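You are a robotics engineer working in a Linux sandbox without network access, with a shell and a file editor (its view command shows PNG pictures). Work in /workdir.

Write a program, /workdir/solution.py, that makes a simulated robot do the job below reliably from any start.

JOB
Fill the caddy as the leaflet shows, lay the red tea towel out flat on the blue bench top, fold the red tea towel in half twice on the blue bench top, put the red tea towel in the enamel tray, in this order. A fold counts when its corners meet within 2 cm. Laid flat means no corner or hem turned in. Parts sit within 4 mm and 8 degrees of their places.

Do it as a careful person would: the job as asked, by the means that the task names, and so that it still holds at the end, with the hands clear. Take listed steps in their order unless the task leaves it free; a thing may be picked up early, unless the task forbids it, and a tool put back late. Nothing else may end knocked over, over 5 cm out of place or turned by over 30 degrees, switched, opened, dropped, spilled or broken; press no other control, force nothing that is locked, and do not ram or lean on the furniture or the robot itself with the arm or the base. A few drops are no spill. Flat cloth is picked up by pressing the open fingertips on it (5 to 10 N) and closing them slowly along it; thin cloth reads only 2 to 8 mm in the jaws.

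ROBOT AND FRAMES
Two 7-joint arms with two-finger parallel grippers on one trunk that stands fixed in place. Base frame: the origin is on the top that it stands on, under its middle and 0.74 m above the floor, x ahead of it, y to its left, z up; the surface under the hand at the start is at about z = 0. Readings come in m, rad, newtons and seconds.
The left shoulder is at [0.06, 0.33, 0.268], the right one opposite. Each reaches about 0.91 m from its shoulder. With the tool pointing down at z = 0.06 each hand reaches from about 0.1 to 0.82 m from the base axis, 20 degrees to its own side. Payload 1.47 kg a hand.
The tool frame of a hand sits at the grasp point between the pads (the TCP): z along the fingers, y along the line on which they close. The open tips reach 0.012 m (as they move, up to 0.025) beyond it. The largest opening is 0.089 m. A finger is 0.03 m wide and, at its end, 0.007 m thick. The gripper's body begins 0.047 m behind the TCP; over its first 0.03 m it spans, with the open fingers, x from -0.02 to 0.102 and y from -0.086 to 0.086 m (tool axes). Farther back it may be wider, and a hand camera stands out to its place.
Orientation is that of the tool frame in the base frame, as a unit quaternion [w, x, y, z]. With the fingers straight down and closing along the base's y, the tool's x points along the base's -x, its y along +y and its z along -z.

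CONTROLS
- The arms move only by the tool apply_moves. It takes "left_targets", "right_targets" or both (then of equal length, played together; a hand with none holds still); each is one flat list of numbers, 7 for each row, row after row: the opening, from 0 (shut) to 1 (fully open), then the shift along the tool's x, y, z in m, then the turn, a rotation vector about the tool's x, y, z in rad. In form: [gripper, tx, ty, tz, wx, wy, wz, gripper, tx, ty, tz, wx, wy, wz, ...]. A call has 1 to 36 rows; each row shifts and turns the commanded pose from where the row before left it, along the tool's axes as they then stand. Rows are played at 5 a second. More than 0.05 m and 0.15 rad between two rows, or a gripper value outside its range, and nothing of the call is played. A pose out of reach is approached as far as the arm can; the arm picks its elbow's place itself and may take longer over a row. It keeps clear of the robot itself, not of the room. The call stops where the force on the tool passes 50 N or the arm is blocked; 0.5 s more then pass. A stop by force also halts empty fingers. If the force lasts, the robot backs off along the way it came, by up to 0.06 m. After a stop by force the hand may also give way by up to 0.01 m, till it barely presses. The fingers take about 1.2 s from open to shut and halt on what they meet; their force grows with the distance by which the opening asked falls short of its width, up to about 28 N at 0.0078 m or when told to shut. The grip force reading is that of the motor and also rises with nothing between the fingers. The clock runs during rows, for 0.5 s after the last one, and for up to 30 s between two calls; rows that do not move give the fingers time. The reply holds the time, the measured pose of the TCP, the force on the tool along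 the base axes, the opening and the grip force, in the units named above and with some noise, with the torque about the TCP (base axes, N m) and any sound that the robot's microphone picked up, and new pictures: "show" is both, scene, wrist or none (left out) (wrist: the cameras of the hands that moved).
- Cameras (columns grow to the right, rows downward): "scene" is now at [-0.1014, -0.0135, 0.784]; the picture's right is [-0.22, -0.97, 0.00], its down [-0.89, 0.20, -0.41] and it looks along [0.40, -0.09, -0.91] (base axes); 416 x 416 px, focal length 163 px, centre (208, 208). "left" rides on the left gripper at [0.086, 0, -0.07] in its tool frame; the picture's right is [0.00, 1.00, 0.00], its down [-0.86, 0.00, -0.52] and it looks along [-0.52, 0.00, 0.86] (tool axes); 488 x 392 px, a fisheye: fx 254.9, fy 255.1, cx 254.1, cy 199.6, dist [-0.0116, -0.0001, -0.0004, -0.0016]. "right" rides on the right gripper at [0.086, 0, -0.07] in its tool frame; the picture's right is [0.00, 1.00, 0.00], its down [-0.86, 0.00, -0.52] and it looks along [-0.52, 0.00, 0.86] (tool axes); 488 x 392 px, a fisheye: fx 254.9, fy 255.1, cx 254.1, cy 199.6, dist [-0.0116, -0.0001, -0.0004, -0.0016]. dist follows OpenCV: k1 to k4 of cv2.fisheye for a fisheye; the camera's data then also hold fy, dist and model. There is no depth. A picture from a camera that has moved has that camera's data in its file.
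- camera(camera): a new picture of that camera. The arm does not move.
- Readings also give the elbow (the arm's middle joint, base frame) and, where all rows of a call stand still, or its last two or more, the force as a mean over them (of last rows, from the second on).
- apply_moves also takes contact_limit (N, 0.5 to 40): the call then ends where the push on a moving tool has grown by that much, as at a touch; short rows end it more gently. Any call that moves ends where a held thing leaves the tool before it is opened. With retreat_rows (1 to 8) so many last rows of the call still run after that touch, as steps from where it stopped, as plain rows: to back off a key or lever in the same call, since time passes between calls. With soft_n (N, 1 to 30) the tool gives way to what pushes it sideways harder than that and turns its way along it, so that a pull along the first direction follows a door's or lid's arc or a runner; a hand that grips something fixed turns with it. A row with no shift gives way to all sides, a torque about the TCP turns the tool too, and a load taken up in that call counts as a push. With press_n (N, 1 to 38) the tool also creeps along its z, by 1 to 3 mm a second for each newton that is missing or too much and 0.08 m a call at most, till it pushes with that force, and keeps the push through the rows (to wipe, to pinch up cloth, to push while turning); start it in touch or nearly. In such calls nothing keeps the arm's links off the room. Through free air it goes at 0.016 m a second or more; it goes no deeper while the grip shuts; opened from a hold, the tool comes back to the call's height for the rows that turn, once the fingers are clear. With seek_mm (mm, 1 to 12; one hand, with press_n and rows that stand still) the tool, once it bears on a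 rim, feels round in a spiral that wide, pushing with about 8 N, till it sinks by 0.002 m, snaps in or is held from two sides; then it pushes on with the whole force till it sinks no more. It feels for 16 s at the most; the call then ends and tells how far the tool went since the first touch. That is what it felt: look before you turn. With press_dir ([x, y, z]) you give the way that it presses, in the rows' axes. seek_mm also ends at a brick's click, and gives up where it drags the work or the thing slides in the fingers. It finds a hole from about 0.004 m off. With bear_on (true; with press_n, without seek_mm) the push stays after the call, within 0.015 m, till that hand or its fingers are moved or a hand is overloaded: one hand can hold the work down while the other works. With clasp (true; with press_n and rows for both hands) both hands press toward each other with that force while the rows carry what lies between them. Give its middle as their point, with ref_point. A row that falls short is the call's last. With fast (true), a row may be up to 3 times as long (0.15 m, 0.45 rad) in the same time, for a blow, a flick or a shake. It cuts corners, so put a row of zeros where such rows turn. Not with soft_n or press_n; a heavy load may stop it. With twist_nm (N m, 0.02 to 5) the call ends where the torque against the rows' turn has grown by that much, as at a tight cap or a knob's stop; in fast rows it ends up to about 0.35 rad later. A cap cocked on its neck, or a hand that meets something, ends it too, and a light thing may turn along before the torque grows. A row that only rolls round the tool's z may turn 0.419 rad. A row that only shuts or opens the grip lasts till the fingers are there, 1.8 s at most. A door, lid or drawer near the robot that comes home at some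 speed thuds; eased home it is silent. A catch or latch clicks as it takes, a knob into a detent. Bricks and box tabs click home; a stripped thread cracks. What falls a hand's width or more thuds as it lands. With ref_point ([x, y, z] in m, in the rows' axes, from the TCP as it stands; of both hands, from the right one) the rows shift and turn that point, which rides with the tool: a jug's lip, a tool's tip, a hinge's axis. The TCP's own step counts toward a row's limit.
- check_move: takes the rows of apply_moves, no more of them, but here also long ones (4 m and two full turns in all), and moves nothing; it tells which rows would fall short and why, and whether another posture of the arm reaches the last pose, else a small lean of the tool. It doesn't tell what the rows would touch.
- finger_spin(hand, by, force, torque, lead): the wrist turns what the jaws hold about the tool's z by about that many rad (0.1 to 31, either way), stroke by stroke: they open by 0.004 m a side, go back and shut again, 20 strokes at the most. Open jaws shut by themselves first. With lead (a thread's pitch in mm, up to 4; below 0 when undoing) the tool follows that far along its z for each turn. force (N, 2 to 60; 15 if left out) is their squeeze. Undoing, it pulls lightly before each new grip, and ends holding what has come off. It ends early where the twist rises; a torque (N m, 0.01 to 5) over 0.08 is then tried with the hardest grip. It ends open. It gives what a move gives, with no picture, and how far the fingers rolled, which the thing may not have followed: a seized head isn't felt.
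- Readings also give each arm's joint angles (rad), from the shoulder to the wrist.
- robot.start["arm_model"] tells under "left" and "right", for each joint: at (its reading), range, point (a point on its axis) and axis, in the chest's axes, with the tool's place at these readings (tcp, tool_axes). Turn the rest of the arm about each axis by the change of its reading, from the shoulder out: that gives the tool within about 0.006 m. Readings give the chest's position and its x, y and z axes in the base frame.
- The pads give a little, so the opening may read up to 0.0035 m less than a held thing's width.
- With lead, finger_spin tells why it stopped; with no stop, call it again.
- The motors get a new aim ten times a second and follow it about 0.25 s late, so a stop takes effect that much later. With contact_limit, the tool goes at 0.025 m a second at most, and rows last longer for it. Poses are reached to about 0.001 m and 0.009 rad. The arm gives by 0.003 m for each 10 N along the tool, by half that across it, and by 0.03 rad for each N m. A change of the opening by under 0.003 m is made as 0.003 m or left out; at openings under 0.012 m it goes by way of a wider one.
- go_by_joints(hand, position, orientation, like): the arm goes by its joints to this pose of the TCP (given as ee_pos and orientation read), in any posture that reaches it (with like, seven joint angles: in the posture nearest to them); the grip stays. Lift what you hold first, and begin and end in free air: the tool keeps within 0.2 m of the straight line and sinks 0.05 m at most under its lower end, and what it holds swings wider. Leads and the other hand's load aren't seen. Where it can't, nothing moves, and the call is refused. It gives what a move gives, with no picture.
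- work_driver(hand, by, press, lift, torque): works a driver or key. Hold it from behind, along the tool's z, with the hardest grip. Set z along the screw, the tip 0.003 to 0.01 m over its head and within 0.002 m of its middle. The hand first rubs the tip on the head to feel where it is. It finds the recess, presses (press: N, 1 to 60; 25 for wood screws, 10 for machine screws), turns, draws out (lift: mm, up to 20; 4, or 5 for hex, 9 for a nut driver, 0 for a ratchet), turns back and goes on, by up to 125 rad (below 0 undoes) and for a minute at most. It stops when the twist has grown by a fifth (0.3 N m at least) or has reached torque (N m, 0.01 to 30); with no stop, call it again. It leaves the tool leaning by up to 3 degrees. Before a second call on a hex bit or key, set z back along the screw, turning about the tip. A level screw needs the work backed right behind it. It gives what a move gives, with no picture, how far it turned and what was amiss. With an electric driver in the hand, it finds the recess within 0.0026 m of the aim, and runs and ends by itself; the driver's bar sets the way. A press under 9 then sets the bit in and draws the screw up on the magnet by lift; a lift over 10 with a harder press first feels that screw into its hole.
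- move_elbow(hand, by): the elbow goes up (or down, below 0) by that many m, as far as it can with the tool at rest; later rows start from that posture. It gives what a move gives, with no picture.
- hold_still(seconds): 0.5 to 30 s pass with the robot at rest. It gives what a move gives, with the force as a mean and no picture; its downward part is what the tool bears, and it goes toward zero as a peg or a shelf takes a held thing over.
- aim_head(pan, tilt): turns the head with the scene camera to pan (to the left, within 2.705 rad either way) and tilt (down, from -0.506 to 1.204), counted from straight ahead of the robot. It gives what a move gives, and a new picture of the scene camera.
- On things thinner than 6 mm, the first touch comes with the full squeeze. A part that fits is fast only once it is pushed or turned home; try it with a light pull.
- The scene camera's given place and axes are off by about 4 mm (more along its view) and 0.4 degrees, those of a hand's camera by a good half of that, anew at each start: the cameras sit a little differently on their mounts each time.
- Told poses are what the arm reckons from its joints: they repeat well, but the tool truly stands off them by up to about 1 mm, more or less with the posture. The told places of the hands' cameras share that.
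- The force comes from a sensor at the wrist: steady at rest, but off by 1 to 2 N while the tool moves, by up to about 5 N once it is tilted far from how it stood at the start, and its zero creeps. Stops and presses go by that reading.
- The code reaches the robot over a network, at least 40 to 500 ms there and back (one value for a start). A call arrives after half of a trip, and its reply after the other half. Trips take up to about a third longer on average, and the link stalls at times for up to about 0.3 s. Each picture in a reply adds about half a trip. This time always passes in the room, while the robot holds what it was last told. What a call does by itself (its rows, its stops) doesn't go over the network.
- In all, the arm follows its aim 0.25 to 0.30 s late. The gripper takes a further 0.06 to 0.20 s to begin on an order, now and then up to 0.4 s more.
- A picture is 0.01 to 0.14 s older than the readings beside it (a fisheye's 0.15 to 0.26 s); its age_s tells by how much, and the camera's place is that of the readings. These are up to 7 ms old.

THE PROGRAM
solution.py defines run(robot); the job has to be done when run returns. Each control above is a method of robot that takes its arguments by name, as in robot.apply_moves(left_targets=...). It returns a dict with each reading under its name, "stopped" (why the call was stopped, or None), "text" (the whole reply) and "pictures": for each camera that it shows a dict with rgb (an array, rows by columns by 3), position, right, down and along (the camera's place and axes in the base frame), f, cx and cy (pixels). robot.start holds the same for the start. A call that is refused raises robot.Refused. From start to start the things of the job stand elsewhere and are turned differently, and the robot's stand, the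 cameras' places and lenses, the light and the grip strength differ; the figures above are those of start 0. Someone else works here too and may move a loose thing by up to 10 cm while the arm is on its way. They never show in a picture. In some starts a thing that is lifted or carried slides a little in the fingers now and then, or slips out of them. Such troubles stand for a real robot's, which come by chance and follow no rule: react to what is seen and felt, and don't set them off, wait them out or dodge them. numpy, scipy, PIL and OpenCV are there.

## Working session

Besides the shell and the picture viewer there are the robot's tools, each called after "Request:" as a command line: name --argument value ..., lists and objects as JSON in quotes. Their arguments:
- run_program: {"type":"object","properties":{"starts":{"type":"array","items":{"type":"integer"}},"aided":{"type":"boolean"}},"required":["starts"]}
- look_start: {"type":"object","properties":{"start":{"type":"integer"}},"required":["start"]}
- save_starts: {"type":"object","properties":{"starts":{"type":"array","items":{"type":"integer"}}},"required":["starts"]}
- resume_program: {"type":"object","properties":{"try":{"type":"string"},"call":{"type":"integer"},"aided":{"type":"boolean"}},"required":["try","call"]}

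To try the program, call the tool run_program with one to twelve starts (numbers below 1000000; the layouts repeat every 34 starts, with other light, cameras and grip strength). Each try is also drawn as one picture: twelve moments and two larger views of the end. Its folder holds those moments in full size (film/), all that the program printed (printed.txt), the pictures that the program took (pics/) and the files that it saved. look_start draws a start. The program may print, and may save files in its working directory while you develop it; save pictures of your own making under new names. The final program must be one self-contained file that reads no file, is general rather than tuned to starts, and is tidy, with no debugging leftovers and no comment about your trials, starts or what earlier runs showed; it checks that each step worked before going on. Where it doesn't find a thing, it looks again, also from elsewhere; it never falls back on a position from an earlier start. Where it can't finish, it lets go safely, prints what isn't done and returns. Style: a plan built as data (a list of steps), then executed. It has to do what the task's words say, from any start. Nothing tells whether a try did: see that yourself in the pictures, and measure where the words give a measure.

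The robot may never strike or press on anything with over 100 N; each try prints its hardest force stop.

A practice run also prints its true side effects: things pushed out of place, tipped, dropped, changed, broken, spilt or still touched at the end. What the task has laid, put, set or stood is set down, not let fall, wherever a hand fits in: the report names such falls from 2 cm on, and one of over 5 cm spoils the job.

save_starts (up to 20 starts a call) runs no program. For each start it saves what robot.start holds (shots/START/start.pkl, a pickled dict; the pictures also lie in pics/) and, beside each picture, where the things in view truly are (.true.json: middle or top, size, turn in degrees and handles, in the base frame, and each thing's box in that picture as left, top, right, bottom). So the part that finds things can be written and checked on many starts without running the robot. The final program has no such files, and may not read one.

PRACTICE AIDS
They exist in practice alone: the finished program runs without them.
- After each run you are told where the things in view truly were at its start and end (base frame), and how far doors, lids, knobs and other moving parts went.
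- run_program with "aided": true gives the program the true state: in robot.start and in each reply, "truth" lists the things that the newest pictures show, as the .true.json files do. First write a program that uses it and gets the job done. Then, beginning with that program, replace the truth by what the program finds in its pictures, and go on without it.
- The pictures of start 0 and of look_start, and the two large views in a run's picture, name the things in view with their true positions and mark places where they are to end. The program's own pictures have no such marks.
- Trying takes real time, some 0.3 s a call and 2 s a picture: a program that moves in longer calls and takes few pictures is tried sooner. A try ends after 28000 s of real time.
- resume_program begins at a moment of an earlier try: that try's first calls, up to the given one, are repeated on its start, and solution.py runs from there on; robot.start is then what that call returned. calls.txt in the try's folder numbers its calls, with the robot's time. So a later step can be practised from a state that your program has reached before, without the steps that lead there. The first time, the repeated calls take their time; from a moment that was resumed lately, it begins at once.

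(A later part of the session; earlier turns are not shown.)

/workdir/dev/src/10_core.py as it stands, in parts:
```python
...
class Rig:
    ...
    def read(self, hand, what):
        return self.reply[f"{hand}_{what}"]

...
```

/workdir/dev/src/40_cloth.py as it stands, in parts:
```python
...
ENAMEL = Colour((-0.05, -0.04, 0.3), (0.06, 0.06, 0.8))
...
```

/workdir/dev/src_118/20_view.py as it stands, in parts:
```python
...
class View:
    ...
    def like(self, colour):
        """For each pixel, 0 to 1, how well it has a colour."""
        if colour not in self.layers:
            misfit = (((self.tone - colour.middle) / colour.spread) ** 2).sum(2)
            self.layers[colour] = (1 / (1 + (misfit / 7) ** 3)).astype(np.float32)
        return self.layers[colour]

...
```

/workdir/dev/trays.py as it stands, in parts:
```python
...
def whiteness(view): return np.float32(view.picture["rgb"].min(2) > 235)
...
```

```bash
cd /workdir; cat dev/src/35_fill.py; cat dev/src/30_caddy.py
```

```text
# ---------------------------------------------------------------- filling the caddy

CARRY_Z = 0.148     # height of a carried part's bottom: over the bottles in the caddy
APPROACH_Z = 0.21   # height from which the hand comes down on a part
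RETREAT = 0.045     # how far the fingers draw back from a part that they have let go
LOOKOUTS = [[((0.33, -0.72, 0.33), -90), ((0.42, -0.63, 0.27), 0), ((0.33, -0.56, 0.33), 90)],
            [((0.36, -0.5, 0.3), 30), ((0.44, -0.74, 0.3), -40), ((0.32, -0.8, 0.3), -120)]]


class NoRoom(Failed):
    """Other things leave the hand no room."""


def hand_points(width):
    """Points on the outside of a hand and its wrist, in the tool frame."""
    half, tip = width / 2, tip_reach(width)
    finger = [(half, tip), (half + 0.007, tip), (half + 0.009, 0), (half + 0.017, -0.015), (half + 0.028, -0.03),
              (half + 0.042, -0.047), (half + 0.042, -0.075), (half + 0.015, -0.047)]
    points = [(x, side * y, z) for y, z in finger for side in (-1, 1) for x in (-0.016, 0, 0.016)]
    points += [(x, y, z) for x in (-0.02, 0.04, 0.06, 0.08, 0.102) for y in (-0.03, -0.01, 0.01, 0.03)
               for z in (-0.047, -0.075)]
    points += [(*point, z) for point in circle((0, 0), 0.052, 16) for z in (-0.08, -0.14, -0.2)]
    return np.array(points)


def as_balls(centres, radius):
    """Balls as rows of (x, y, z, radius)."""
    return np.column_stack([centres, np.full(len(centres), radius)])


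def clearance(pose, balls):
    """Least distance from a hand to things given as balls."""
    points = pose.point + hand_points(pose.width) @ pose.axes.T
    return (cdist(points, balls[:, :3]) - balls[:, 3]).min()


def balls_of(part, found):
    kind = part.kind
    chain = [(z, kind.radius) for z in np.linspace(0.008, kind.side - 0.006, 8)]
    chain += [(0.1, 0.016), (0.115, 0.008), (0.125, 0.006)] * (kind is BOTTLE)
    return np.array([vec(found.foot + z * found.axis, radius) for z, radius in chain])


class Filling:
    """Puts the parts in the caddy with the right hand, and keeps what is known of where things are."""

    def __init__(self, rig):
        self.rig, self.arm = rig, rig.arms[RIGHT]
        self.caddy = self.sheet = None
        self.views, self.loose, self.placed = [], {}, []

    def empty(self):
        return [part for part in LEAFLET if part not in self.placed]

    def seated(self, part):
        return Found(vec(hole_of(part, self.caddy), CADDY_FLOOR), UP, 1)

    def obstacles(self, but=None):
        """All that stands on this end of the bench, as balls."""
        things = {**self.loose, **{part: self.seated(part) for part in self.placed}}
        block = grid(np.linspace(-0.047, 0.047, 7), np.linspace(-0.081, 0.081, 11)).reshape(-1, 2)
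        block = at_height(self.caddy[:2] + turned(block, self.caddy[2]), 0.018)
        z, y = grid(np.arange(0, SHEET_TOP, 0.015), np.linspace(-1, 1, 29) * (SHEET_WIDTH / 2 - 0.01)).reshape(-1, 2).T
        sheet = at_height(self.sheet[:2] + turned(np.stack([-SHEET_SLOPE * z - 0.012, y], 1), self.sheet[2]), z)
        return np.vstack([as_balls(block, 0.018), as_balls(sheet, 0.014),
                          *(balls_of(part, found) for part, found in things.items() if part is not but)])

    def is_free(self, places):
        """For places on the bench, whether a loose part could be there."""
        x, y = turned(places - self.sheet[:2], -self.sheet[2]).T
        clear = (x > 0.012) | (np.abs(y) > SHEET_WIDTH / 2 + 0.02)
        clear &= (np.abs(turned(places - self.caddy[:2], -self.caddy[2])) > CADDY_SIZE / 2).any(1)
        return clear & (np.linalg.norm(places - self.arm.base, axis=1) > 0.1)

    def look_round(self, lookouts):
        rig, views = self.rig, []
        home = self.arm.base - rig.pose(RIGHT).point[:2]
        if length(home) > 0.58:
            rig.shift([RIGHT], vec((length(home) - 0.56) * unit(home), 0.03))
        rig.rise([RIGHT], 0.38 if rig.pose(RIGHT).point[0] < 0.12 else 0.3)
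        for point, yaw in lookouts:
            (rig.swing if rig.holds(RIGHT) else rig.travel)(RIGHT, Pose(vec(point), down(rad(yaw))))
            views.append(rig.look(RIGHT))
        return views

    def find_caddy(self, views):
        caddy = match_caddy(views, self.caddy)
        if self.caddy is None:
            self.rig.mount[RIGHT] = calibrate_camera(views, caddy)
        caddy = fit_caddy(views, self.empty(), caddy)
        if caddy is None:
            raise Failed("the caddy's holes are not in sight")
        self.caddy = caddy

    def survey(self):
        """Find the caddy, the leaflet and the loose parts; where one is not plain to see, look from more sides."""
        self.views, self.loose = [], {}
        for lookouts in LOOKOUTS:
            self.views += self.look_round(lookouts)
            try:
                self.find_caddy(self.views)
            except Failed:
                continue
            self.sheet = find_sheet(self.views)
            finds = find_parts(self.views, self.empty(), self.is_free)
            for part, found in finds.items(): log("FOUND", part.name, found.foot, found.axis, "%.2f" % found.score, error(part, found))
            self.loose = {part: found for part, found in finds.items() if found.score > 0.33}
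            if all(found.score > PLAIN and found.axis[2] for found in finds.values()):
                return

    def roomy(self, part, options):
        """Of (pose, dislike) pairs, the poses that the hand can come down to clear of the other things, best first."""
        balls, options = self.obstacles(but=part), list(options)
        rooms = [min(clearance(raised(pose, z), balls) for z in (0, 0.03, 0.06)) for pose, _ in options]
        ranked = sorted(zip(rooms, options), key=lambda pair: pair[1][1] - min(pair[0], 0.016))
        return [pose for room, (pose, _) in ranked if room > 0.001]

    def carrying(self, part, start, goal):
        """The poses by which a held part goes from one pose to over another, above all that stands between."""
        start, goal = (at_level(pose, CARRY_Z + part.kind.grip_z)._replace(width=None) for pose in (start, goal))
        upright = goal._replace(axes=down(yaw_of(goal.axes), max(0, lean_of(goal.axes))))
        return [start, *self.arm.way_round(start, upright), goal]

    def can_carry(self, part, grasp, goal=None):
        """Whether the arm can come down to a grasp, lift the part, bring it to a goal and leave it there."""
        way = self.carrying(part, grasp, goal or grasp)
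        if goal:
            way += [raised(goal, -0.01), *self.arm.way_up(Pose(goal.point - RETREAT * goal.axes[:, 2], goal.axes))]
        return self.arm.room_along([at_level(grasp, APPROACH_Z), grasp, *way], margin=0.08) > 0

    def hole_yaw(self, part):
        """Where the hand's camera points as a part goes in: the fingers then pass beside no bottle."""
        return wrap(self.caddy[2] - rad(90) * (part.kind is BOTTLE))

    def look_closer(self, part):
        """How far a part is from where it was thought to be, by one more view from near by."""
        view, found = self.rig.look(RIGHT), self.loose[part]
        near = at_height(grid(*[np.arange(-0.021, 0.022, 0.003)] * 2).reshape(-1, 2), 0)
        scores = likeness([view], part, found.foot + near, found.axis)
        here = scores[np.linalg.norm(near, axis=1) < 0.0035].max()
        log("STILL %.2f %.2f" % (here, scores.max()), error(part, found))
        if here < max(0.2, 0.65 * scores.max()):
            raise Failed(f"the {part.name} is not where it was")
        log("   ", error(part, fit_part([*self.views, view], part, found)))
        return fit_part([*self.views, view], part, found).foot - found.foot

    def take(self, part, grasp):
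        """Come down on a part from above, see that it is still there, and shut the jaws on it."""
        rig = self.rig
        rig.travel(RIGHT, at_level(grasp, APPROACH_Z))
        rig.move({RIGHT: [raised(grasp, max(0.06, 0.14 - grasp.point[2]))]})
        if rig.move({RIGHT: [grasp._replace(point=grasp.point + self.look_closer(part))]}, step=0.02, contact_limit=6):
            raise Failed(f"something is in the way of the {part.name}")
        rig.shift([RIGHT], 0, width=0.0)
        if abs(rig.read(RIGHT, "gripper_width") - 2 * part.kind.radius + 0.001) > 0.004:
            rig.shift([RIGHT], 0, width=grasp.width)
            raise Failed(f"the jaws missed the {part.name}")

    def lift(self, part):
        self.rig.rise([RIGHT], CARRY_Z + part.kind.grip_z, step=0.025)
        if not self.rig.holds(RIGHT):
            raise Failed(f"the {part.name} has slipped out of the jaws")

    def release(self, part):
        self.rig.shift([RIGHT], 0, width=2 * part.kind.radius + 0.012)
        self.rig.shift([RIGHT], -RETREAT * self.rig.pose(RIGHT).axes[:, 2])
        self.rig.withdraw(RIGHT)

    def set_down(self, part, pose):
        """Carry a held part to a pose on the bench, lower it till it touches and let go."""
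        rig = self.rig
        self.lift(part)
        rig.move({RIGHT: self.carrying(part, rig.pose(RIGHT), pose)[1:]}, step=0.03, turn=0.12)
        if not rig.rise([RIGHT], pose.point[2] + 0.007, step=0.01, contact_limit=3):
            rig.rise([RIGHT], pose.point[2] - 0.01, step=0.002, contact_limit=3)
        self.release(part)

    def handle(self, part, grasp, place):
        """Take a part and place it; if that fails with the part still held, put it back."""
        self.take(part, grasp)
        try:
            place()
        except Failed:
            if self.rig.holds(RIGHT):
                self.set_down(part, grasp)
            raise

    def in_hole(self, part, held):
        """The pose with a part in its hole and at the bench's level, given the tool's axes as it holds the part."""
        turn = spin((self.hole_yaw(part) - yaw_of(held)) * UP)
        return Pose(vec(hole_of(part, self.caddy), part.kind.grip_z), turn @ held)

    def grasps(self, part):
        """Grasps near a part's top, from above; where it lies, with the camera on that side."""
        (foot, axis, _), kind = self.loose[part], part.kind
        width = 2 * kind.radius + 0.02
        if axis[2]:
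            return self.roomy(part, [(Pose(foot + kind.grip_z * UP, down(yaw, lean), width),
                                      0.001 * abs(yaw - self.hole_yaw(part)) + 0.015 * lean)
                                     for lean in rad([0, 10, 18, 25]) for yaw in rad(np.arange(-150, 121, 15))])
        point = vec((foot + (kind.grip_z - 0.008) * axis)[:2], 0.026)
        return self.roomy(part, [(Pose(point + 0.012 * lean * (axis + UP), down(heading(axis) + skew, lean), width),
                                  0.03 * abs(skew) - 0.015 * lean)
                                 for lean in rad([25, 15, 5]) for skew in rad([0, -12, 12])])

    def free_spots(self, part, room):
        """Spots of bare bench within easy reach that have some room about them, with how much they have."""
        bench = Plan(self.views, lambda view: view.like(BENCH), ((0.2, 0.52), (-0.9, -0.38)), 0, step=0.006)
        spots = bench.places[::5, ::5][cv2.blur(bench.value, (9, 9))[::5, ::5] > 0.85]
        balls = self.obstacles(but=part)
        rooms = (cdist(spots, balls[:, :2]) - balls[:, 3]).min(1)
        return [(spot, gap) for spot, gap in zip(spots, rooms) if gap > room and length(spot - self.arm.base) < 0.6]

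    def relocate(self, part, grasps, goals):
        """Move a part by the first grasp and goal that the arm can manage; goals(grasp) gives (pose, dislike) pairs."""
        for grasp in islice(filter(partial(self.can_carry, part), grasps), 4):
            for goal in self.roomy(part, goals(grasp))[:60]:
                if self.can_carry(part, grasp, goal):
                    log("pose", grasp.point, "yaw %.0f lean %.0f" % (np.degrees(yaw_of(grasp.axes)), np.degrees(lean_of(grasp.axes))), "to", goal.point, "yaw %.0f" % np.degrees(yaw_of(goal.axes)))
                    return self.handle(part, grasp, lambda: self.set_down(part, goal))
        raise NoRoom(f"there is no room for the hand at the {part.name}")

    def stand_elsewhere(self, part, away_from=None):
        """Stand a part, upright or lying, on a free spot of the bench."""
        (foot, axis, _), base, balls = self.loose[part], self.arm.base, self.obstacles(but=part)
        spots = [spot for spot, _ in self.free_spots(part, 0.045)
                 if away_from is None or length(spot - away_from) > 0.16]

        def goals(grasp):
            upright = spin(np.cross(vec(ray(yaw_of(grasp.axes)), 0), UP) * (0 if axis[2] else np.pi / 2))
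            for spot, skew in product(spots, rad([0, -35, 35, -70, 70])):
                turn = spin((heading(spot - base) + skew - yaw_of(grasp.axes)) * UP) @ upright
                pose = Pose(vec(spot, 0) + turn @ (grasp.point - foot), turn @ grasp.axes, grasp.width)
                wrist = pose.point - 0.27 * pose.axes[:, 2]
                if cdist([wrist], balls[:, :3]).min() > 0.17 and length(wrist[:2] - base) > 0.24:
                    yield pose, 0.002 * abs(skew) - 0.03 * min(wrist[1], -0.35)

        self.relocate(part, self.grasps(part), goals)

    def lay_elsewhere(self, part):
        """Take a lying part by its middle and lay it on a roomy spot, with its top away from the arm's base."""
        axis, kind = self.loose[part].axis, part.kind
        middle, spots = vec(middle_of(part, self.loose[part]), 0.027), self.free_spots(part, kind.height / 2 + 0.01)

        def grasps():
            for half, lean, along in product((0, np.pi), rad([0, -15, 15, -30]), (0, -0.015, 0.015)):
                point, axes = middle + along * axis + 0.012 * abs(lean) * UP, down(heading(axis) + half, lean)
                yield Pose(point, axes, 2 * kind.radius + 0.02), 0.015 * abs(lean) + 0.1 * abs(along)

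        def goals(grasp):
            for (spot, room), skew in product(spots, rad([0, -45, 45, -90, 90])):
                outward = spot - self.arm.base
                turn = spin((heading(outward) + skew - heading(axis)) * UP)
                pose = Pose(vec(spot, middle[2]) + turn @ (grasp.point - middle), turn @ grasp.axes, grasp.width)
                twist = abs(wrap(yaw_of(pose.axes) - heading(outward)))
                yield pose, 0.003 * twist - 0.1 * room + 0.1 * abs(length(outward) - 0.35)

        self.relocate(part, self.roomy(part, grasps()), goals)

    def drag_clear(self, part):
        """Set the fingertips astride a lying part that has no room beside it, and draw it toward a free spot."""
        rig, found, radius = self.rig, self.loose[part], part.kind.radius
        middle, own, balls = middle_of(part, found), balls_of(part, found), self.obstacles(but=part)
        shifts = [vec(0.04 * unit(spot - middle), 0) for spot, _ in self.free_spots(part, 0.045)]
        poses = self.roomy(part, [(by_tip(vec(middle, 1.87 * radius), down(heading(found.axis) + half), radius), 0)
                                  for half in (0, np.pi)])
        pose = next(filter(partial(self.can_carry, part), poses), None)
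< truncated lines 270-276 >
...ts, key=lambda shift: room(shift / 2) + room(shift)))
        rig.travel(RIGHT, at_level(pose, APPROACH_Z))
        rig.move({RIGHT: [raised(pose, 0.03)]})
        rig.move({RIGHT: [raised(pose, -0.005)]}, step=0.005, contact_limit=2)
        rig.shift([RIGHT], max(shifts, key=lambda shift: room(shift / 2) + room(shift)), step=0.003, rest=2, press_n=3)
        rig.withdraw(RIGHT)

    def make_room(self, part):
        """Move a standing part that is next to this one out of the way, or else move this one."""
        foot, axis, _ = self.loose[part]
        here = Pose(foot + part.kind.grip_z * axis, down(heading(axis)), 0.06)
        rooms = {other: clearance(here, balls_of(other, found))
                 for other, found in self.loose.items() if other is not part and found.axis[2]}
        for other in sorted(rooms, key=rooms.get):
            with suppress(NoRoom):
                if rooms[other] < 0.04:
                    return self.stand_elsewhere(other, away_from=here.point[:2])
        if axis[2]:
            return self.stand_elsewhere(part, away_from=here.point[:2])
        with suppress(NoRoom):
            return self.lay_elsewhere(part)
        return self.drag_clear(part)

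    def over_hole(self, part):
        """Carry a part to over its hole, wherever the caddy now is; gives the pose that it is to go down to."""
        rig, held = self.rig, self.rig.pose(RIGHT).axes
        self.lift(part)
        for lookouts in [*LOOKOUTS, None]:
            rig.swing(RIGHT, raised(self.in_hole(part, held), CARRY_Z), step=0.03)
            caddy = fit_caddy([rig.look(RIGHT)], self.empty(), self.caddy)
            log("OVER", None if caddy is None else np.round(1000 * (hole_of(part, caddy) - hole_of(part, self.caddy)), 1))
            if caddy is not None:
                self.caddy = caddy
                return self.in_hole(part, held)
            if lookouts:
                self.find_caddy(self.look_round(lookouts))
        raise Failed("the caddy's holes are not in sight")

    def insert(self, part):
        """Lower a held part into its hole, feeling for the hole if it meets the rim.

        A part that has slid in the jaws seems to sink less, so less is asked of it once it has been pressed home.
        """
        rig, goal = self.rig, self.over_hole(part)
        rig.move({RIGHT: [raised(goal, CADDY_TOP + 0.018)]}, step=0.03)
        for seek, sunk in ((4, 0.01), (9, 0.005), (None, 0.005)):
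            rig.rise([RIGHT], goal.point[2] - 0.006, step=0.01, contact_limit=4)
            log("DEPTH %.4f" % (rig.pose(RIGHT).point[2] - part.kind.grip_z), seek)
            if rig.pose(RIGHT).point[2] - part.kind.grip_z < CADDY_TOP - sunk:
                return
            if seek:
                rig.shift([RIGHT], 0, rest=3, press_n=9, seek_mm=seek, press_dir=(-UP @ goal.axes).tolist())
                rig.shift([RIGHT], 0.002 * UP)
        raise Failed(f"the {part.name} does not go into its hole")

    def stands_in_hole(self, part):
        view = self.rig.look(RIGHT)
        top = at_height(circle(hole_of(part, self.caddy), 0.008, 8), CADDY_FLOOR + part.kind.side + 0.004)
        share = view.at(view.like(colours_of(part, UP)[1]), top)[0].mean()
        log("SEATED %.2f" % share, error(part, self.seated(part)))
        return share > 0.2

    def try_to_put(self, part):
        """Put a part in its hole and give True, or else do what must be done first."""
        if part not in self.loose:
            self.survey()
        if part not in self.loose:
            raise Failed(f"the {part.name} is not in sight")
        if not self.loose[part].axis[2]:
            with suppress(NoRoom):
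                return self.stand_elsewhere(part)
        for grasp in self.grasps(part):
            if self.loose[part].axis[2] and self.can_carry(part, grasp, self.in_hole(part, grasp.axes)):
                log("pose", grasp.point, "yaw %.0f lean %.0f" % (np.degrees(yaw_of(grasp.axes)), np.degrees(lean_of(grasp.axes))))
                self.handle(part, grasp, lambda: self.insert(part))
                self.release(part)
                return self.stands_in_hole(part)
        return self.make_room(part)

    def put(self, part):
        trouble = Failed(f"the {part.name} is not seen in its hole")
        for _ in range(10):
            try:
                TAG[0] = part.name
                if self.try_to_put(part):
                    self.placed.append(part)
                    del self.loose[part]
                    return
            except Failed as failure:
                log("TROUBLE", failure, ">".join(x.name for x in traceback.extract_tb(failure.__traceback__)))
                trouble = failure
                self.rig.let_go([RIGHT])
            self.loose = {}
        raise trouble


# ---------------------------------------------------------------- seeing the caddy and its parts

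UP = vec(0, 0, 1)
Kind = namedtuple("Kind", "radius side painted cap height grip_z hole_radius")
BOTTLE = Kind(radius=0.021, side=0.09, painted=0.09, cap=0.112, height=0.13, grip_z=0.087, hole_radius=0.0217)
POT = Kind(radius=0.016, side=0.066, painted=0.046, cap=0.07, height=0.07, grip_z=0.06, hole_radius=0.0167)
CADDY_SIZE, CADDY_TOP, CADDY_FLOOR = vec(0.12, 0.188), 0.034, 0.008
SHEET_WIDTH, SHEET_TOP, SHEET_SLOPE = 0.42, 0.265, 0.5      # the leaflet leans back by that much of its height
WOOD = Colour((0.12, -0.15, -0.12), (0.06, 0.075, 0.19))
CHROME = Colour((-0.09, 0.05, 0.33), (0.05, 0.045, 0.27))

# What the leaflet shows: each part with its hole, in the caddy's own frame, and its colour.
Part = namedtuple("Part", "name kind hole colour")
LEAFLET = [
    Part("relish bottle", BOTTLE, (-0.031, 0.0627), Colour((0.2, -0.04, -0.7), (0.12, 0.1, 0.2))),
    Part("mustard bottle", BOTTLE, (-0.031, 0), Colour((0.12, -1.05, -0.22), (0.08, 0.3, 0.25))),
    Part("tomato sauce bottle", BOTTLE, (-0.031, -0.0627), Colour((0.9, 0.04, -0.62), (0.2, 0.1, 0.25))),
    Part("herb pot", POT, (0.031, 0.0627), Colour((-0.56, -0.1, -0.58), (0.11, 0.1, 0.25))),
    Part("pepper pot", POT, (0.031, 0), Colour((-0.25, 0.18, -0.85), (0.12, 0.08, 0.22))),
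    Part("salt pot", POT, (0.031, -0.0627), Colour((-0.11, 0.07, 0.05), (0.055, 0.04, 0.22))),
]
Found = namedtuple("Found", "foot axis score")      # the middle of a part's bottom, and the way to its top
PLAIN = 0.62        # the score from which a part is plain to see


def hole_of(part, caddy):
    return caddy[:2] + turned(part.hole, caddy[2])


def rims(parts, caddy):
    return at_height([circle(hole_of(part, caddy), part.kind.hole_radius) for part in parts], CADDY_TOP)


def fit_caddy(views, empty, caddy):
    """The caddy's (x, y, angle) near a guess, measured on the holes still empty; or None."""
    caddy, found = fit_edges(views, lambda values, view: rims(empty, values), caddy, vec(0.005, 0.005, 0.02))
    return caddy if found[0] > 0.7 or found.mean() > 0.6 else None


def match_caddy(views, last=None):
    """The caddy's rough (x, y, angle) by its wood; if it was seen before, it has not been turned round."""
    def wood(local):
        holes = [np.linalg.norm(local - part.hole, axis=-1) < part.kind.hole_radius for part in LEAFLET]
        return (np.abs(local) < CADDY_SIZE / 2).all(-1) & ~np.any(holes, 0)

    angles = rad(np.arange(0, 360, 3)) if last is None else last[2] + rad(np.arange(-60, 61, 3))
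    plan = Plan(views, lambda view: view.like(WOOD), ((0.2, 0.65), (-1.0, -0.3)), CADDY_TOP)
    caddy, fit = plan.match(wood, CADDY_SIZE, angles)
    if fit < 0.15:
        raise Failed("the caddy is not in sight")
    return caddy


def calibrate_camera(views, caddy):
    """The correction of the camera's mount by which views from several sides agree on the caddy's holes."""
    def curves(values, view):
        view.remount(values[3:])
        return rims(LEAFLET, values)

    values, found = fit_edges(views, curves, vec(caddy, np.zeros(6)), vec(0.01, 0.01, 0.05, [0.002] * 3, [0.005] * 3))
    if found.mean() < 0.8:
        raise Failed("the caddy's holes are not in sight")
    return values[3:]


def find_sheet(views):
    """The middle of the leaflet's lower edge, and the way that it faces."""
    def behind_edge(local):
        return (local[..., 0] < 0) & (local[..., 0] > -0.04) & (np.abs(local[..., 1]) < SHEET_WIDTH / 2)

    plan = Plan(views, lambda view: 1 - view.like(BENCH), ((-0.02, 0.32), (-1.1, -0.35)), 0, step=0.004)
    return plan.match(behind_edge, (0.056, SHEET_WIDTH), rad(np.arange(-20, 21, 2)))[0]


def facing(view, feet, axis, kind):
    """For parts at feet: the directions toward the camera and to the side, and the sine and cosine of the view."""
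    sight = view.eye - feet - axis * kind.side / 2
    sight /= np.linalg.norm(sight, axis=-1, keepdims=True)
    side = np.cross(axis, sight)
    sine = np.linalg.norm(side, axis=-1, keepdims=True) + 1e-6
    return np.cross(side / sine, axis), side / sine, sine[..., 0], sight @ axis


def colours_of(part, axis):
    """The colours of a part's flank and top; a lying pot's flank is lit by the sky and looks lighter and less blue."""
    if part.kind is BOTTLE:
        return part.colour, part.colour
    middle, spread = part.colour
    return part.colour if axis[2] else Colour(tuple(middle + spread * vec(1, -1.3, 1.4)), spread), CHROME


def samples_of(kind, axis):
    """Points on a part's flank, on its top and just outside it: toward the camera, to the side and along its axis."""
    r = kind.radius
    flank = [(*(r * ray(a)), z * kind.painted) for a in (-0.8, 0, 0.8) for z in (0.1, 0.35, 0.6, 0.9)]
    top = [(*point, kind.side + (0.004 if axis[2] else -0.006)) for point in circle((0, 0), 0.6 * r, 6)]
    top += [(0, 0, z) for z in (0.1, 0.11, 0.12) if kind is BOTTLE]
    ring = [(0, side * (r + 0.006), z * kind.side) for side in (-1, 1) for z in (0.15, 0.5, 0.9)]
    if axis[2]:
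        return flank, top, ring + [(r + 0.006, 0, -0.004), (-r - 0.006, 0, kind.side + 0.01)]
    ring += [(0, side * 0.013, z) for side in (-1, 1) for z in (-0.012, max(kind.height - 0.004, kind.side + 0.016))]
    return flank, top, ring + [(0, 0, -0.014), (0, 0, kind.height + 0.014)]


def likeness(views, part, feet, axis):
    """How well the views show the part at each of the feet: its colours within its outline and not around it."""
    flank, top, ring = samples_of(part.kind, axis)
    sums = np.zeros((2, 3, len(feet)))
    for view in views:
        front, side, sine, cosine = facing(view, feet, axis, part.kind)
        body, lid = map(view.like, colours_of(part, axis))
        for row, (samples, layer, weight) in enumerate([(flank, body, sine ** 2), (top, lid, cosine > -0.3),
                                                        (ring, np.maximum(body, lid), 1)]):
            f, s, z = np.array(samples).T[..., None, None]
            value, seen = view.at(layer, feet + f * front + s * side + z * axis)
            sums[:, row] += (value * seen).mean(0) * weight, seen.mean(0) * weight
    flank, top, ring = sums[0] / (sums[1] + [[0.02], [0.1], [0.1]])
    return np.sqrt((flank + 0.02) * (top + 0.02)) - 0.7 * ring


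def likeliest(views, part, free, feet, axes):
    """The best of some places and directions for a part whose middle and top are to be on free places too."""
    scores = np.array([likeness(views, part, feet, axis)
                       * np.all([free((feet + axis * z)[:, :2]) for z in (part.kind.side / 2, part.kind.side)], 0)
                       for axis in axes])
    which, where = np.unravel_index(scores.argmax(), scores.shape)
    return Found(feet[where], axes[which], scores.max())


def fit_part(views, part, found):
    """A found part's place, measured on its two sides and the front of its bottom."""
    kind, heights, arc = part.kind, np.linspace(0.012, part.kind.side - 0.008, 12), np.linspace(-1.2, 1.2, 12)
    zeros, ones = np.zeros(12), np.ones(12)
    lines = [(zeros, ones, heights), (zeros, -ones, heights), (np.cos(arc), np.sin(arc), 0.001 * ones)]

    def pose(values):
        return Found(found.foot + vec(values[:2], 0), spin(values[2] * UP) @ found.axis, found.score)

    def outline(values, view):
        foot, axis, _ = pose(values)
        front, side, _, _ = facing(view, foot, axis, kind)
        return np.array([foot + kind.radius * (np.outer(f, front) + np.outer(s, side)) + np.outer(z, axis)
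                         for f, s, z in lines])

    return pose(fit_edges(views, outline, np.zeros(3), vec(0.004, 0.004, 0.1), (4, 3, 2))[0])


def cap_sign(views, part, found):
    """How much more a lying part's top differs from its middle than its foot does: a cap is narrower, or of metal."""
    kind, (foot, axis, _) = part.kind, found
    end, angles = np.linspace(0.006, 0.012, 3), np.linspace(-1.1, 1.1, 6)[:, None, None]
    line = foot + np.outer(vec(end, np.linspace(0.25, 0.7, 7) * kind.cap, kind.cap - end), axis)
    sign = 0
    for view in views:
        front, side, sine, _ = facing(view, foot, axis, kind)
        tones, seen = view.at(view.tone, line + kind.radius * (np.sin(angles) * side + np.cos(angles) * front))
        changes = np.linalg.norm(tones - np.median(tones[:, 3:-3], 1, keepdims=True), axis=-1).clip(0, 0.5)
        sign += seen.min() * sine ** 4 * (changes[:, -3:] - changes[:, :3]).mean()
    return sign


def find_part(views, part, free):
    """Where a part stands, or lies, if that fits clearly better; free tells which places it could be at."""
    places = grid(np.arange(0.06, 0.6, 0.006), np.arange(-0.99, -0.25, 0.006)).reshape(-1, 2)
    places, near = places[free(places)], at_height(grid(*[np.arange(-0.006, 0.0061, 0.002)] * 2).reshape(-1, 2), 0)
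    search = partial(likeliest, views, part, free)
    best = search(search(at_height(places, 0), [UP]).foot + near, [UP])
    if best.score < PLAIN:
        foot, axis, _ = search(at_height(places, part.kind.radius), at_height(circle((0, 0), 1, 24), 0))
        ways = [search(end + near, [spin(turn * UP) @ way for turn in (-0.1, 0, 0.1)])
                for end, way in ((foot, axis), (foot + part.kind.cap * axis, -axis))]
        lying = max(ways, key=lambda found: found.score + cap_sign(views, part, found))
        best = lying if lying.score > best.score + 0.11 else best
    return fit_part(views, part, best)


def middle_of(part, found):
    return (found.foot + found.axis * part.kind.side / 2)[:2]


def find_parts(views, parts, free):
    """Where each part is; of two that seem to be in one place, the less likely one is sought elsewhere."""
    def untaken(places):
        return free(places) & (cdist(places, np.reshape(taken, (-1, 2))) > 0.025).all(1)

    finds, taken = {part: find_part(views, part, free) for part in parts}, []
    for part in sorted(parts, key=lambda part: -finds[part].score):
        if not untaken(middle_of(part, finds[part])[None]):
            finds[part] = find_part(views, part, untaken)
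        taken.append(middle_of(part, finds[part]))
    return finds
```

```bash
cd /workdir; cat dev/src/20_view.py; cat dev/trays.py; cat dev/gaps.py; cat dev/f1.py; cat dev/lib.py; ls; ls dev
```

```text
# ---------------------------------------------------------------- pictures

BENCH_COLOUR = vec(95, 135, 170)
Colour = namedtuple("Colour", "middle spread")      # as tones: log red/green, log blue/green, log brightness
BENCH = Colour((-0.31, 0.2, -0.05), (0.06, 0.06, 0.35))


def grid(xs, ys):
    return np.stack(np.meshgrid(xs, ys, indexing="ij"), -1)


def circle(centre, radius, count=24):
    angles = np.arange(count) * 2 * np.pi / count
    return np.asarray(centre) + radius * np.stack([np.cos(angles), np.sin(angles)], -1)


def pick(image, pixels):
    """The values of an image at any array of places."""
    flat = pixels.reshape(-1, 2).astype(np.float32)
    rows = np.resize(flat, (-(-len(flat) // 1024), 1024, 2))
    values = cv2.remap(image, rows, None, cv2.INTER_LINEAR, borderMode=cv2.BORDER_CONSTANT)
    return values.reshape(-1, *image.shape[2:])[:len(flat)].reshape(*pixels.shape[:-1], *image.shape[2:])


class View:
    """One picture of a hand's camera, with its colours balanced on the bench top.

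    mount corrects the camera's told place: a shift and a turn in the camera's own axes.
    """

    def __init__(self, picture, mount, tool):
        self.picture, self.layers = picture, {}
        self.remount(mount)
        rgb = picture["rgb"].astype(np.float32)
        self.free = self._free_pixels(rgb, tool)
        pixels = self.project(at_height(grid(np.arange(0.1, 0.55, 0.01), np.arange(-0.9, 0.3, 0.01)), 0))
        colours = pick(rgb, pixels)[pick(self.free, pixels) > 0.5]
        bench = colours[(colours[:, 2] > 1.15 * colours[:, 0]) & (colours.max(1) < 250)]
        self.rgb = rgb * np.float32(BENCH_COLOUR / np.median(bench, 0) if len(bench) > 20 else 1)
        red, green, blue = np.log(cv2.GaussianBlur(self.rgb, (0, 0), 0.7) + 12).transpose(2, 0, 1)
        self.tone = np.dstack([red - green, blue - green, (red + green + blue) / 3 - np.log(BENCH_COLOUR + 12).mean()])

    def _free_pixels(self, rgb, tool):
        """1 where the picture shows the room, 0 on the hand and outside the lens's circle."""
        free = (cv2.erode(cv2.dilate(rgb.max(2), np.ones((5, 5))), np.ones((13, 13))) > 6).astype(np.float32)
        half, tip = tool.width / 2, tip_reach(tool.width)
        for side in (-1, 1):
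            finger = [(x, side * (half + y), z) for x in (-0.018, 0.018)
                      for y, z in ((-0.002, tip + 0.002), (0.01, tip + 0.002), (-0.002, -0.045), (0.05, -0.04))]
            pixels = self.project(tool.point + np.array(finger) @ tool.axes.T)
            cv2.fillConvexPoly(free, cv2.convexHull(pixels.astype(np.int32)), 0)
        free[int(self.project(tool.point - 0.038 * tool.axes[:, 2])[1]):] = 0
        return free

    def remount(self, mount):
        told = np.array([self.picture[key] for key in ("right", "down", "along")]).T
        self.eye, self.axes = np.array(self.picture["position"]) + told @ mount[:3], told @ spin(mount[3:])

    def project(self, points):
        x, y, z = np.moveaxis((points - self.eye) @ self.axes, -1, 0)
        radius = np.hypot(x, y) + 1e-9
        angle = np.arctan2(radius, z)
        scale = angle * np.polyval([*self.picture["dist"][::-1], 1], np.minimum(angle, 1.6) ** 2) / radius
        return np.stack([self.picture["cx"] + self.picture["f"] * x * scale,
                         self.picture["cy"] + self.picture["fy"] * y * scale], -1)

    def like(self, colour):
        """For each pixel, 0 to 1, how well it has a colour."""
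        if colour not in self.layers:
            misfit = (((self.tone - colour.middle) / colour.spread) ** 2).sum(2)
            self.layers[colour] = (1 / (1 + (misfit / 7) ** 3)).astype(np.float32)
        return self.layers[colour]

    def at(self, layer, points):
        """A layer's values where points appear, and 1 or 0 for whether each is in sight."""
        pixels = self.project(points)
        return pick(layer, pixels), pick(self.free, pixels)


class Plan:
    """A layer of the views (a function of a view) as it lies on a level plane, seen from above."""

    def __init__(self, views, layer, area, z, step=0.002):
        self.step, self.places = step, grid(np.arange(*area[0], step), np.arange(*area[1], step))
        values, seen = np.swapaxes([view.at(layer(view), at_height(self.places, z)) for view in views], 0, 1)
        self.seen = seen.max(0)
        self.value = (values * seen).sum(0) / (seen.sum(0) + 1e-3)

    def match(self, inside, size, angles):
        """The (x, y, angle) at which a flat shape fits best, and how well, up to 1."""
        offsets = np.arange(-int(length(size) / 2 / self.step) - 8, 0) * self.step
        offsets = grid(*[vec(offsets, 0, -offsets[::-1])] * 2)
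        best = (-1, None)
        for angle in angles:
            local = turned(offsets, -angle)
            shape = inside(local)
            rest = ~shape & (np.abs(local) < np.array(size) / 2 + 0.012).all(-1)
            stencil = (shape / shape.sum() - rest / rest.sum()).astype(np.float32)
            fit = cv2.filter2D((self.value - 0.5) * self.seen, -1, stencil, borderType=cv2.BORDER_CONSTANT)
            if fit.max() > best[0]:
                best = (fit.max(), vec(self.places.reshape(-1, 2)[fit.argmax()], angle))
        return best[1], best[0]


def fit_edges(views, curves, guess, slack, reaches=(5, 3, 2)):
    """Adjust a model's values, each within about its slack, till its curves lie on edges in the views.

    Gives the values and, for each curve, the share of its points that found an edge.
    """
    values = guess
    for reach in reaches:
        steps, marks = np.arange(-reach - 1, reach + 1.1, 0.25), []
        for view in views:
            pixels = view.project(curves(values, view))
            normals = np.gradient(pixels, axis=-2)[..., ::-1] * [1, -1]
            normals /= np.linalg.norm(normals, axis=-1, keepdims=True)
            tones = pick(view.tone, pixels[..., None, :] + normals[..., None, :] * steps[:, None])
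            tones = np.exp(tones[..., 2:] / 2) * np.concatenate([tones[..., :2], 2 + 0 * tones[..., 2:]], -1)
            contrast = np.linalg.norm(tones[..., 8:, :] - tones[..., :-8, :], axis=-1)
            weight = pick(view.free, pixels) * np.clip(contrast.max(-1) / 0.1 - 0.5, 0, 1)
            marks.append((pixels + normals * steps[4:-4][contrast.argmax(-1), None], normals, weight))

        def misses(trial):
            return np.array([((view.project(curves(trial, view)) - edges) * normals).sum(-1)
                             for view, (edges, normals, _) in zip(views, marks)])

        weights = np.array([weight for *_, weight in marks])
        values = least_squares(lambda trial: vec(weights.ravel() * np.arctan(misses(trial).ravel() / reach * 2) * reach,
                                                 (trial - guess) / slack * 2), values, x_scale=slack).x
    return values, (weights * (np.abs(misses(values)) < 1.2)).mean(-1).max(0)
exec(open('/workdir/dev/lib.py').read())
from multiprocessing import Pool
cv2.setNumThreads(1)
def whiteness(view): return np.float32(view.picture["rgb"].min(2) > 235)
LAY={'old':lambda v:v.like(ENAMEL),'w7':lambda v:np.maximum(v.like(ENAMEL),0.7*whiteness(v)),
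     'w7b':lambda v:np.maximum(v.like(ENAMEL),0.7*np.float32((v.picture['rgb'][...,:2].min(2)>240)))}
def job(s):
    v=view_of(s,s['mount']); t=s['truth']['enamel tray']['centre'][:2]; o=[]
    for L in LAY.values():
        plan = Plan([v], L, ((0.1, 0.7), (-0.3, 0.4)), TRAY_TOP - 0.003)
        pose, score = plan.match(lambda local: (np.abs(local) < TRAY_SIZE / 2 + TRAY_LIP).all(-1), TRAY_SIZE, rad(np.arange(-4, 5)))
        o+=[round(float(score),2),round(1000*length(pose[:2]-t),1),round(float(np.degrees(pose[2])))]
    return s['file'][5:],o
S=[]
for r in sorted(glob.glob('runs/11[467]_start*')+glob.glob('runs/104_start*')+glob.glob('runs/124_start*')):
    L=open(r+'/log.txt').read().split('\n'); sh=shots(r)
    S+=[sh[int(L[i-1].split()[2])] for i,l in enumerate(L) if l.startswith('TRAY score') and ' pic ' in L[i-1]]
S=[s for s in S if 'enamel tray' in s['truth']]
with Pool(os.cpu_count()) as p: R=p.map(job,S,4)
A=np.array([r[1] for r in R]); print(len(R)); print(np.percentile(np.abs(A),(0,5,50,95,100),axis=0))
for r in sorted(R,key=lambda r:min(r[1][::3])-max(r[1][1::3])/20)[:14]: print(r)
import sys,re,glob,ast,numpy as np
np.set_printoptions(linewidth=220,suppress=True)
rows=[]
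for run in sys.argv[1:]:
  for d in sorted(glob.glob('/workdir/runs/%s_start*'%run)):
    try: L=open(d+'/log.txt').read()
    except: continue
    def al(tag,sub=''): return [np.array(ast.literal_eval(m)) for m in re.findall(r'TOWEL %s %s (\[\[.*?\]\]) open'%(tag,sub),L)]
    f1=al('fold the towel in half'); f2=al('fold the towel in half again'); e=al('put the towel in the tray'); ld=al('fold the towel in half','landed'); sc=al('fold the towel in half','scooped')
    if not(f1 and len(f2)>1 and e): continue
    g=re.findall(r'GRIP \[(\S+), (\S+)\]',L)[0]
    B=[np.array([float(x) for x in m.split()])*1000 for m in re.findall(r'BELOW \[.*?\] \[(.*?)\]',L)]
    a=f1[-1]; b=f2[-1]; p=f2[-2]; c=e[-1]; l=ld[-1]
    gap=lambda c:max(np.linalg.norm(x-y) for x in c for y in c)
    s=lambda v:'%3d,%3d'%tuple(np.round(v[:2]))
    rows.append((gap(c),'%-9s L%-2d g%s/%s | land L %s z%d R %s z%d | f1 L %s R %s | see %s moved %s | 3-0 %s 2-1 %s | f2 %d end %d'%(d[14:].replace('_start',':'),int(d.split('start')[1])%34,g[0][4:],g[1][4:],s(l[0]-l[1]),l[0][2],s(l[3]-l[2]),l[3][2],s(a[0]-a[1]),s(a[3]-a[2]),s(B[-1]-(p[0]+p[1])[:2]/2),s((b[0]+b[1]-p[0]-p[1])/2),s(b[3]-b[0]),s(b[2]-b[1]),gap(b),gap(c))))
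G=np.array([r[0] for r in rows]); print(len(G),np.percentile(G,(10,50,75,90,95,100)).round(),(G>=20).sum())
rows.sort(key=lambda r:-r[0])
for r in rows[:14]+rows[len(rows)//2:len(rows)//2+5]: print(r[1])
import sys,re,glob,ast,numpy as np
np.set_printoptions(linewidth=220,suppress=True,precision=2)
rows={0:[],1:[]}
for run in sys.argv[1:]:
  for d in sorted(glob.glob('/workdir/runs/%s_start*'%run)):
    try: L=open(d+'/log.txt').read()
    except: continue
    T=[(m[0],np.array(ast.literal_eval(m[1]),float)) for m in re.findall(r'TOWEL fold the towel in half (scooped|landed|) (\[\[.*?\]\]) open',L)]
    tags=[t[0] for t in T]
    if tags.count('landed')!=1 or tags.count('scooped')!=1: continue
    i=tags.index('scooped'); pre,sc,mid,ld,end=T[i-1][1],T[i][1],T[i+1][1],T[tags.index('landed')][1],T[-1][1]
    B=[[np.array([float(x) for x in p.split()])*1000 for p in m] for m in re.findall(r'BELOW \[(.*?)\] \[(.*?)\]',L)]
    g=[float(x)*1000 for x in re.findall(r'GRIP \[(\S+), (\S+)\]',L)[1]]
    for h,(up,lo) in enumerate(((0,1),(3,2))):
        exp,seen=B[h]; dr=seen-exp; ex=np.clip(dr[0]-7,0,7); aim=(seen if np.linalg.norm(dr)>12 else exp)+[2*ex,0]
        rows[h].append((d[14:].replace('_start',':'),g[h],*(mid[lo]-pre[lo])[:2],*(exp-pre[lo][:2]),*(seen-mid[lo][:2]),*(end[up][:2]-aim),*(end[lo]-mid[lo])[:2],*(end[up]-end[lo])[:2],sc[up][2],*(sc[up]-pre[up])[:2]))
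for h in (0,1):
    A=np.array([r[1:] for r in rows[h]]); print('hand',h,len(A),' grip drag(2) experr(2) seenerr(2) up-aim(2) late(2) gap(2) scz scxy'); print(' mean',A.mean(0)); print(' sd  ',A.std(0))
    print(' corr up-aim x',np.corrcoef(A.T)[7]); print(' corr up-aim y',np.corrcoef(A.T)[8])
    for r in sorted(rows[h],key=lambda r:-np.hypot(r[12]-A[:,11].mean(),r[13]))[:7]: print('  ',r[0],np.array(r[1:]).round(1))
    for r in sorted(rows[h],key=lambda r:-r[2])[:5]: print('  d',r[0],np.array(r[1:]).round(1))
import glob,pickle,os,sys
_src=''.join(open(f).read() for f in sorted(glob.glob('/workdir/dev/src/[1-8]*.py')))
exec(compile(_src,'solution_src','exec'))
np.set_printoptions(precision=4, suppress=True, linewidth=200)
def start_of(l): return pickle.load(open(f'/workdir/shots/{l}/start.pkl','rb'))
TR=pickle.load(open('/workdir/dev/truth.pkl','rb'))
import json
def shots(run):
    """list of dicts with view() maker"""
    S=pickle.load(open(f'{run}/shots.pkl','rb'))
    fs=[f for f in sorted(glob.glob(f'{run}/pics/*.png')) if not os.path.basename(f).startswith('000_')]
    for s,f in zip(S,fs[-len(S):]): s['file']=f
    return S
def view_of(s,mount=np.zeros(6)):
    j=json.load(open(s['file'].replace('.png','.json'))); j['rgb']=cv2.imread(s['file'])[:,:,::-1].copy()
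    h=s['cam']; st=s['state']; w,x,y,z=st[h+'_orientation']
    return View(j,mount,Pose(np.array(st[h+'_ee_pos']),Rotation.from_quat([x,y,z,w]).as_matrix(),st[h+'_gripper_width']))
def sheet(ims,cols,out='/tmp/o.png'):
    ims=[np.clip(i if i.ndim==3 else np.dstack([i]*3),0,255).astype(np.uint8) for i in ims]
    H=max(i.shape[0] for i in ims);W=max(i.shape[1] for i in ims)
    ims=[cv2.copyMakeBorder(i,0,H-i.shape[0],0,W-i.shape[1],0) for i in ims]
    while len(ims)%cols: ims.append(ims[0]*0)
    cv2.imwrite(out,np.vstack([np.hstack(ims[i:i+cols]) for i in range(0,len(ims),cols)])[:,:,::-1])
def log(*a): pass
def error(*a): pass
TAG=['']
def note(*a): pass
__pycache__
dev
pics
runs
shots
solution.py
start0
base0.py
base1.py
build.sh
crop.py
cv.py
e2.py
ed.py
ends.py
evc.py
evs.py
exp_fold1.py
exp_fold1b.py
f1.py
f2.py
f3.py
f4.py
f5.py
f6.py
f7.py
f8.py
f9.py
final.py
final_v1.py
g1.py
g2.py
gaps.py
glare.py
kin.py
known.py
lay.png
lib.py
lying.pkl
lying.py
lying2.py
m.py
m_left0.png
m_left1.png
m_left2.png
m_right0.png
m_right1.png
m_right2.png
m_scene0.png
m_scene1.png
m_scene2.png
mk.sh
mock.py
mockfill.py
mont.py
mounts.pkl
moved.py
old_45_fold.py
pv.py
rect.py
seq.py
show.sh
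solution_118.py
space.py
src
src_088
src_092
src_104
src_115
src_118
src_pinch
sum.py
surv.py
t1.py
t2.py
t3.py
t4.py
tab.py
tab.txt
tab2.py
tagpics.py
tipeval.py
tipeval2.py
tl.sh
trays.py
truth.pkl
v.png
v2.png
vw.py
x.sh
```

```bash
cd /workdir; cp -r dev/src dev/src_124; python3 - <<'E'
import re
s=open('dev/trays.py').read()
s=s.replace("LAY={'old':lambda v:v.like(ENAMEL),'w7':lambda v:np.maximum(v.like(ENAMEL),0.7*whiteness(v)),","LAY={'old':lambda v:v.like(ENAMEL),'w7':lambda v:np.maximum(v.like(ENAMEL),np.clip((np.float32(v.picture['rgb'][...,:2].min(2))-215)/40,0,0.8)),")
open('dev/trays.py','w').write(s)
E
time python3 dev/trays.py; python3 dev/f1.py 104 112 114 116 117 124
```

```text
221
[[0.21 1.4  0.   0.39 1.4  0.   0.39 1.4  0.  ]
 [0.53 1.4  0.   0.64 1.4  0.   0.62 1.4  0.  ]
 [0.78 1.4  1.   0.78 1.4  1.   0.78 1.4  1.  ]
 [0.85 5.1  1.   0.85 3.2  1.   0.85 3.2  1.  ]
 [0.88 7.1  1.   0.88 7.1  1.   0.88 7.1  1.  ]]
('124_start17/pics/135_right.png', [0.26, 5.1, 0, 0.65, 1.4, 1, 0.59, 1.4, 1])
('124_start17/pics/128_right.png', [0.21, 3.2, 0, 0.65, 1.4, 0, 0.6, 1.4, 0])
('124_start17/pics/141_right.png', [0.22, 3.2, 0, 0.62, 1.4, 1, 0.57, 1.4, 1])
('117_start466/pics/288_right.png', [0.31, 4.2, -1, 0.66, 1.4, 1, 0.61, 1.4, 1])
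('117_start466/pics/119_right.png', [0.34, 4.2, -1, 0.63, 1.4, 1, 0.58, 1.4, 1])
('117_start466/pics/290_right.png', [0.37, 4.2, 0, 0.65, 1.4, 1, 0.61, 1.4, -1])
('124_start212/pics/172_right.png', [0.35, 3.2, -1, 0.39, 3.2, -1, 0.39, 3.2, -1])
('124_start212/pics/322_right.png', [0.41, 3.2, -1, 0.46, 3.2, -1, 0.44, 3.2, -1])
('104_start329/pics/279_right.png', [0.68, 7.1, -1, 0.62, 5.1, -1, 0.66, 5.1, -1])
('117_start466/pics/116_right.png', [0.43, 3.2, -1, 0.64, 1.4, -1, 0.62, 1.4, 0])
('114_start419/pics/362_right.png', [0.48, 3.2, 0, 0.75, 1.4, 0, 0.7, 1.4, 0])
('114_start419/pics/360_right.png', [0.52, 3.2, 0, 0.52, 3.2, 0, 0.52, 3.2, 0])
('104_start1026/pics/125_right.png', [0.72, 7.1, 1, 0.74, 7.1, 1, 0.75, 7.1, 1])
('104_start1026/pics/277_right.png', [0.74, 7.1, 1, 0.76, 7.1, 1, 0.76, 7.1, 1])
hand 0 65  grip drag(2) experr(2) seenerr(2) up-aim(2) late(2) gap(2) scz scxy
 mean [  2.28   2.06  -1.72   1.09  -0.89   0.85  -2.29   2.24  -0.88   0.15  -0.58   1.91   0.57  32.32 -14.03  -6.88]
 sd   [1.37 1.94 1.5  1.5  1.31 2.35 2.04 6.18 2.78 1.75 0.84 4.57 2.49 2.97 2.21 2.58]
 corr up-aim x [-0.1  -0.69 -0.7   0.37 -0.27 -0.    0.05  1.    0.4   0.33  0.4   0.83  0.49  0.12  0.39  0.27]
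 corr up-aim y [-0.23 -0.33 -0.04  0.24 -0.42 -0.09 -0.03  0.4   1.   -0.01  0.4   0.54  0.74  0.08  0.16  0.46]
   112:404 [  2.1   8.    3.   -3.1  -0.2   1.   -5.  -22.2  -2.    4.    0.  -15.   -7.   40.  -16.  -10. ]
   112:401 [  3.2  11.    6.   -1.    1.    1.   -1.  -36.   -7.   -9.   -4.  -14.   -4.   20.  -22.   -9. ]
   124:2003 [  2.9   9.    0.    2.   -1.   -4.   -5.   -4.   -5.    0.    0.  -11.   -6.   39.  -12.  -15. ]
   117:472 [  2.   1.  -3.  -1.  -1.   0.  -1.  -1.   0.   2.   0.  -5.   2.  35. -16.  -7.]
   116:454 [  2.1   2.   -3.    3.2   0.1   0.   -1.    5.8   1.9   0.    0.    7.    5.   30.  -15.   -5. ]
   116:455 [  2.   1.  -1.   1.  -1.  -1.  -3.   8.   3.   0.   0.   8.   3.  30. -10.  -6.]
   104:1035 [  2.    1.   -2.    1.7   0.8   2.   -3.    4.3   3.2   0.    0.    5.    6.   35.  -13.   -8. ]
  d 112:401 [  3.2  11.    6.   -1.    1.    1.   -1.  -36.   -7.   -9.   -4.  -14.   -4.   20.  -22.   -9. ]
  d 124:2003 [  2.9   9.    0.    2.   -1.   -4.   -5.   -4.   -5.    0.    0.  -11.   -6.   39.  -12.  -15. ]
  d 112:404 [  2.1   8.    3.   -3.1  -0.2   1.   -5.  -22.2  -2.    4.    0.  -15.   -7.   40.  -16.  -10. ]
  d 112:405 [  2.    4.   -3.    4.9  -1.2   1.   -1.    6.1  -0.8   0.    0.    7.    1.   28.  -13.   -5. ]
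  d 114:442 [  2.    4.   -1.    3.8  -1.2   3.   -3.    3.2   3.2  -1.    0.    4.    3.   31.  -12.   -4. ]
hand 1 65  grip drag(2) experr(2) seenerr(2) up-aim(2) late(2) gap(2) scz scxy
 mean [  2.     2.23  -1.18  -1.86  -1.68   0.31   0.91   1.82   1.03  -1.91  -0.34  -0.02   0.88  33.49 -15.54   6.52]
 sd   [0.09 2.38 1.31 3.25 2.43 2.28 1.88 2.7  1.82 3.03 1.43 2.89 2.06 1.58 1.79 1.72]
 corr up-aim x [ 0.    0.18 -0.23  0.45  0.28  0.4   0.43  1.   -0.44  0.62  0.22  0.38 -0.07 -0.55  0.21 -0.19]
 corr up-aim y [ 0.06 -0.1   0.41 -0.13 -0.14 -0.16 -0.03 -0.44  1.   -0.12  0.26 -0.29  0.28  0.19 -0.24  0.35]
   104:314 [  2.   4.  -1.  -5.   1.   1.   1.  -4.   3.   0.   0.  -7.   5.  37. -16.  11.]
   114:419 [  2.  -1.  -1.  -3.  -3.  -2.   0.  -3.   4. -11.   0.   6.   2.  33. -16.   4.]
   112:401 [  2.   3.   5.  -1.   1.   0.   2.  -3.   8.  -1.   6.  -6.  -2.  33. -17.   5.]
   117:465 [  2.1   4.   -2.   -3.9  -3.2  -1.    2.    0.9   4.2  -1.    1.   -6.    2.   34.  -15.    9. ]
   112:407 [  2.1   0.    0.   -2.    0.    0.    3.    6.    2.   -2.    1.    6.    1.   29.  -19.    7. ]
   124:14 [  1.9   4.   -2.    1.9  -0.8   2.    3.    6.1  -1.2  -2.    1.    6.   -1.   31.  -13.    6. ]
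   116:461 [  2.2   1.   -1.   -6.9  -4.3  -4.    3.    0.9   3.3  -1.    0.   -6.    0.   36.  -16.    9. ]
  d 112:402 [  2.   6.  -1.  -2.  -1.   2.   1.  -4.   3.  -1.   0.  -5.   3.  34. -15.   7.]
  d 112:408 [  2.    6.   -2.    1.8   1.3   2.    2.    4.2  -0.3  -2.    0.    2.    3.   30.  -13.    3. ]
  d 124:10 [  1.9   6.   -2.   -0.1   0.1   1.    0.    3.9  -0.1   0.    0.   -2.    2.   33.  -13.    8. ]
  d 124:2003 [  2.1   6.    1.    4.   -1.    3.    1.    2.    1.   -1.    0.    1.   -1.   33.  -13.    6. ]
  d 112:405 [  2.    5.   -2.    4.2  -1.2   3.    3.    0.8   2.2   0.    0.    0.    3.   33.  -12.    6. ]
real	0m35.010s
user	1m5.805s
sys	0m2.403s
```

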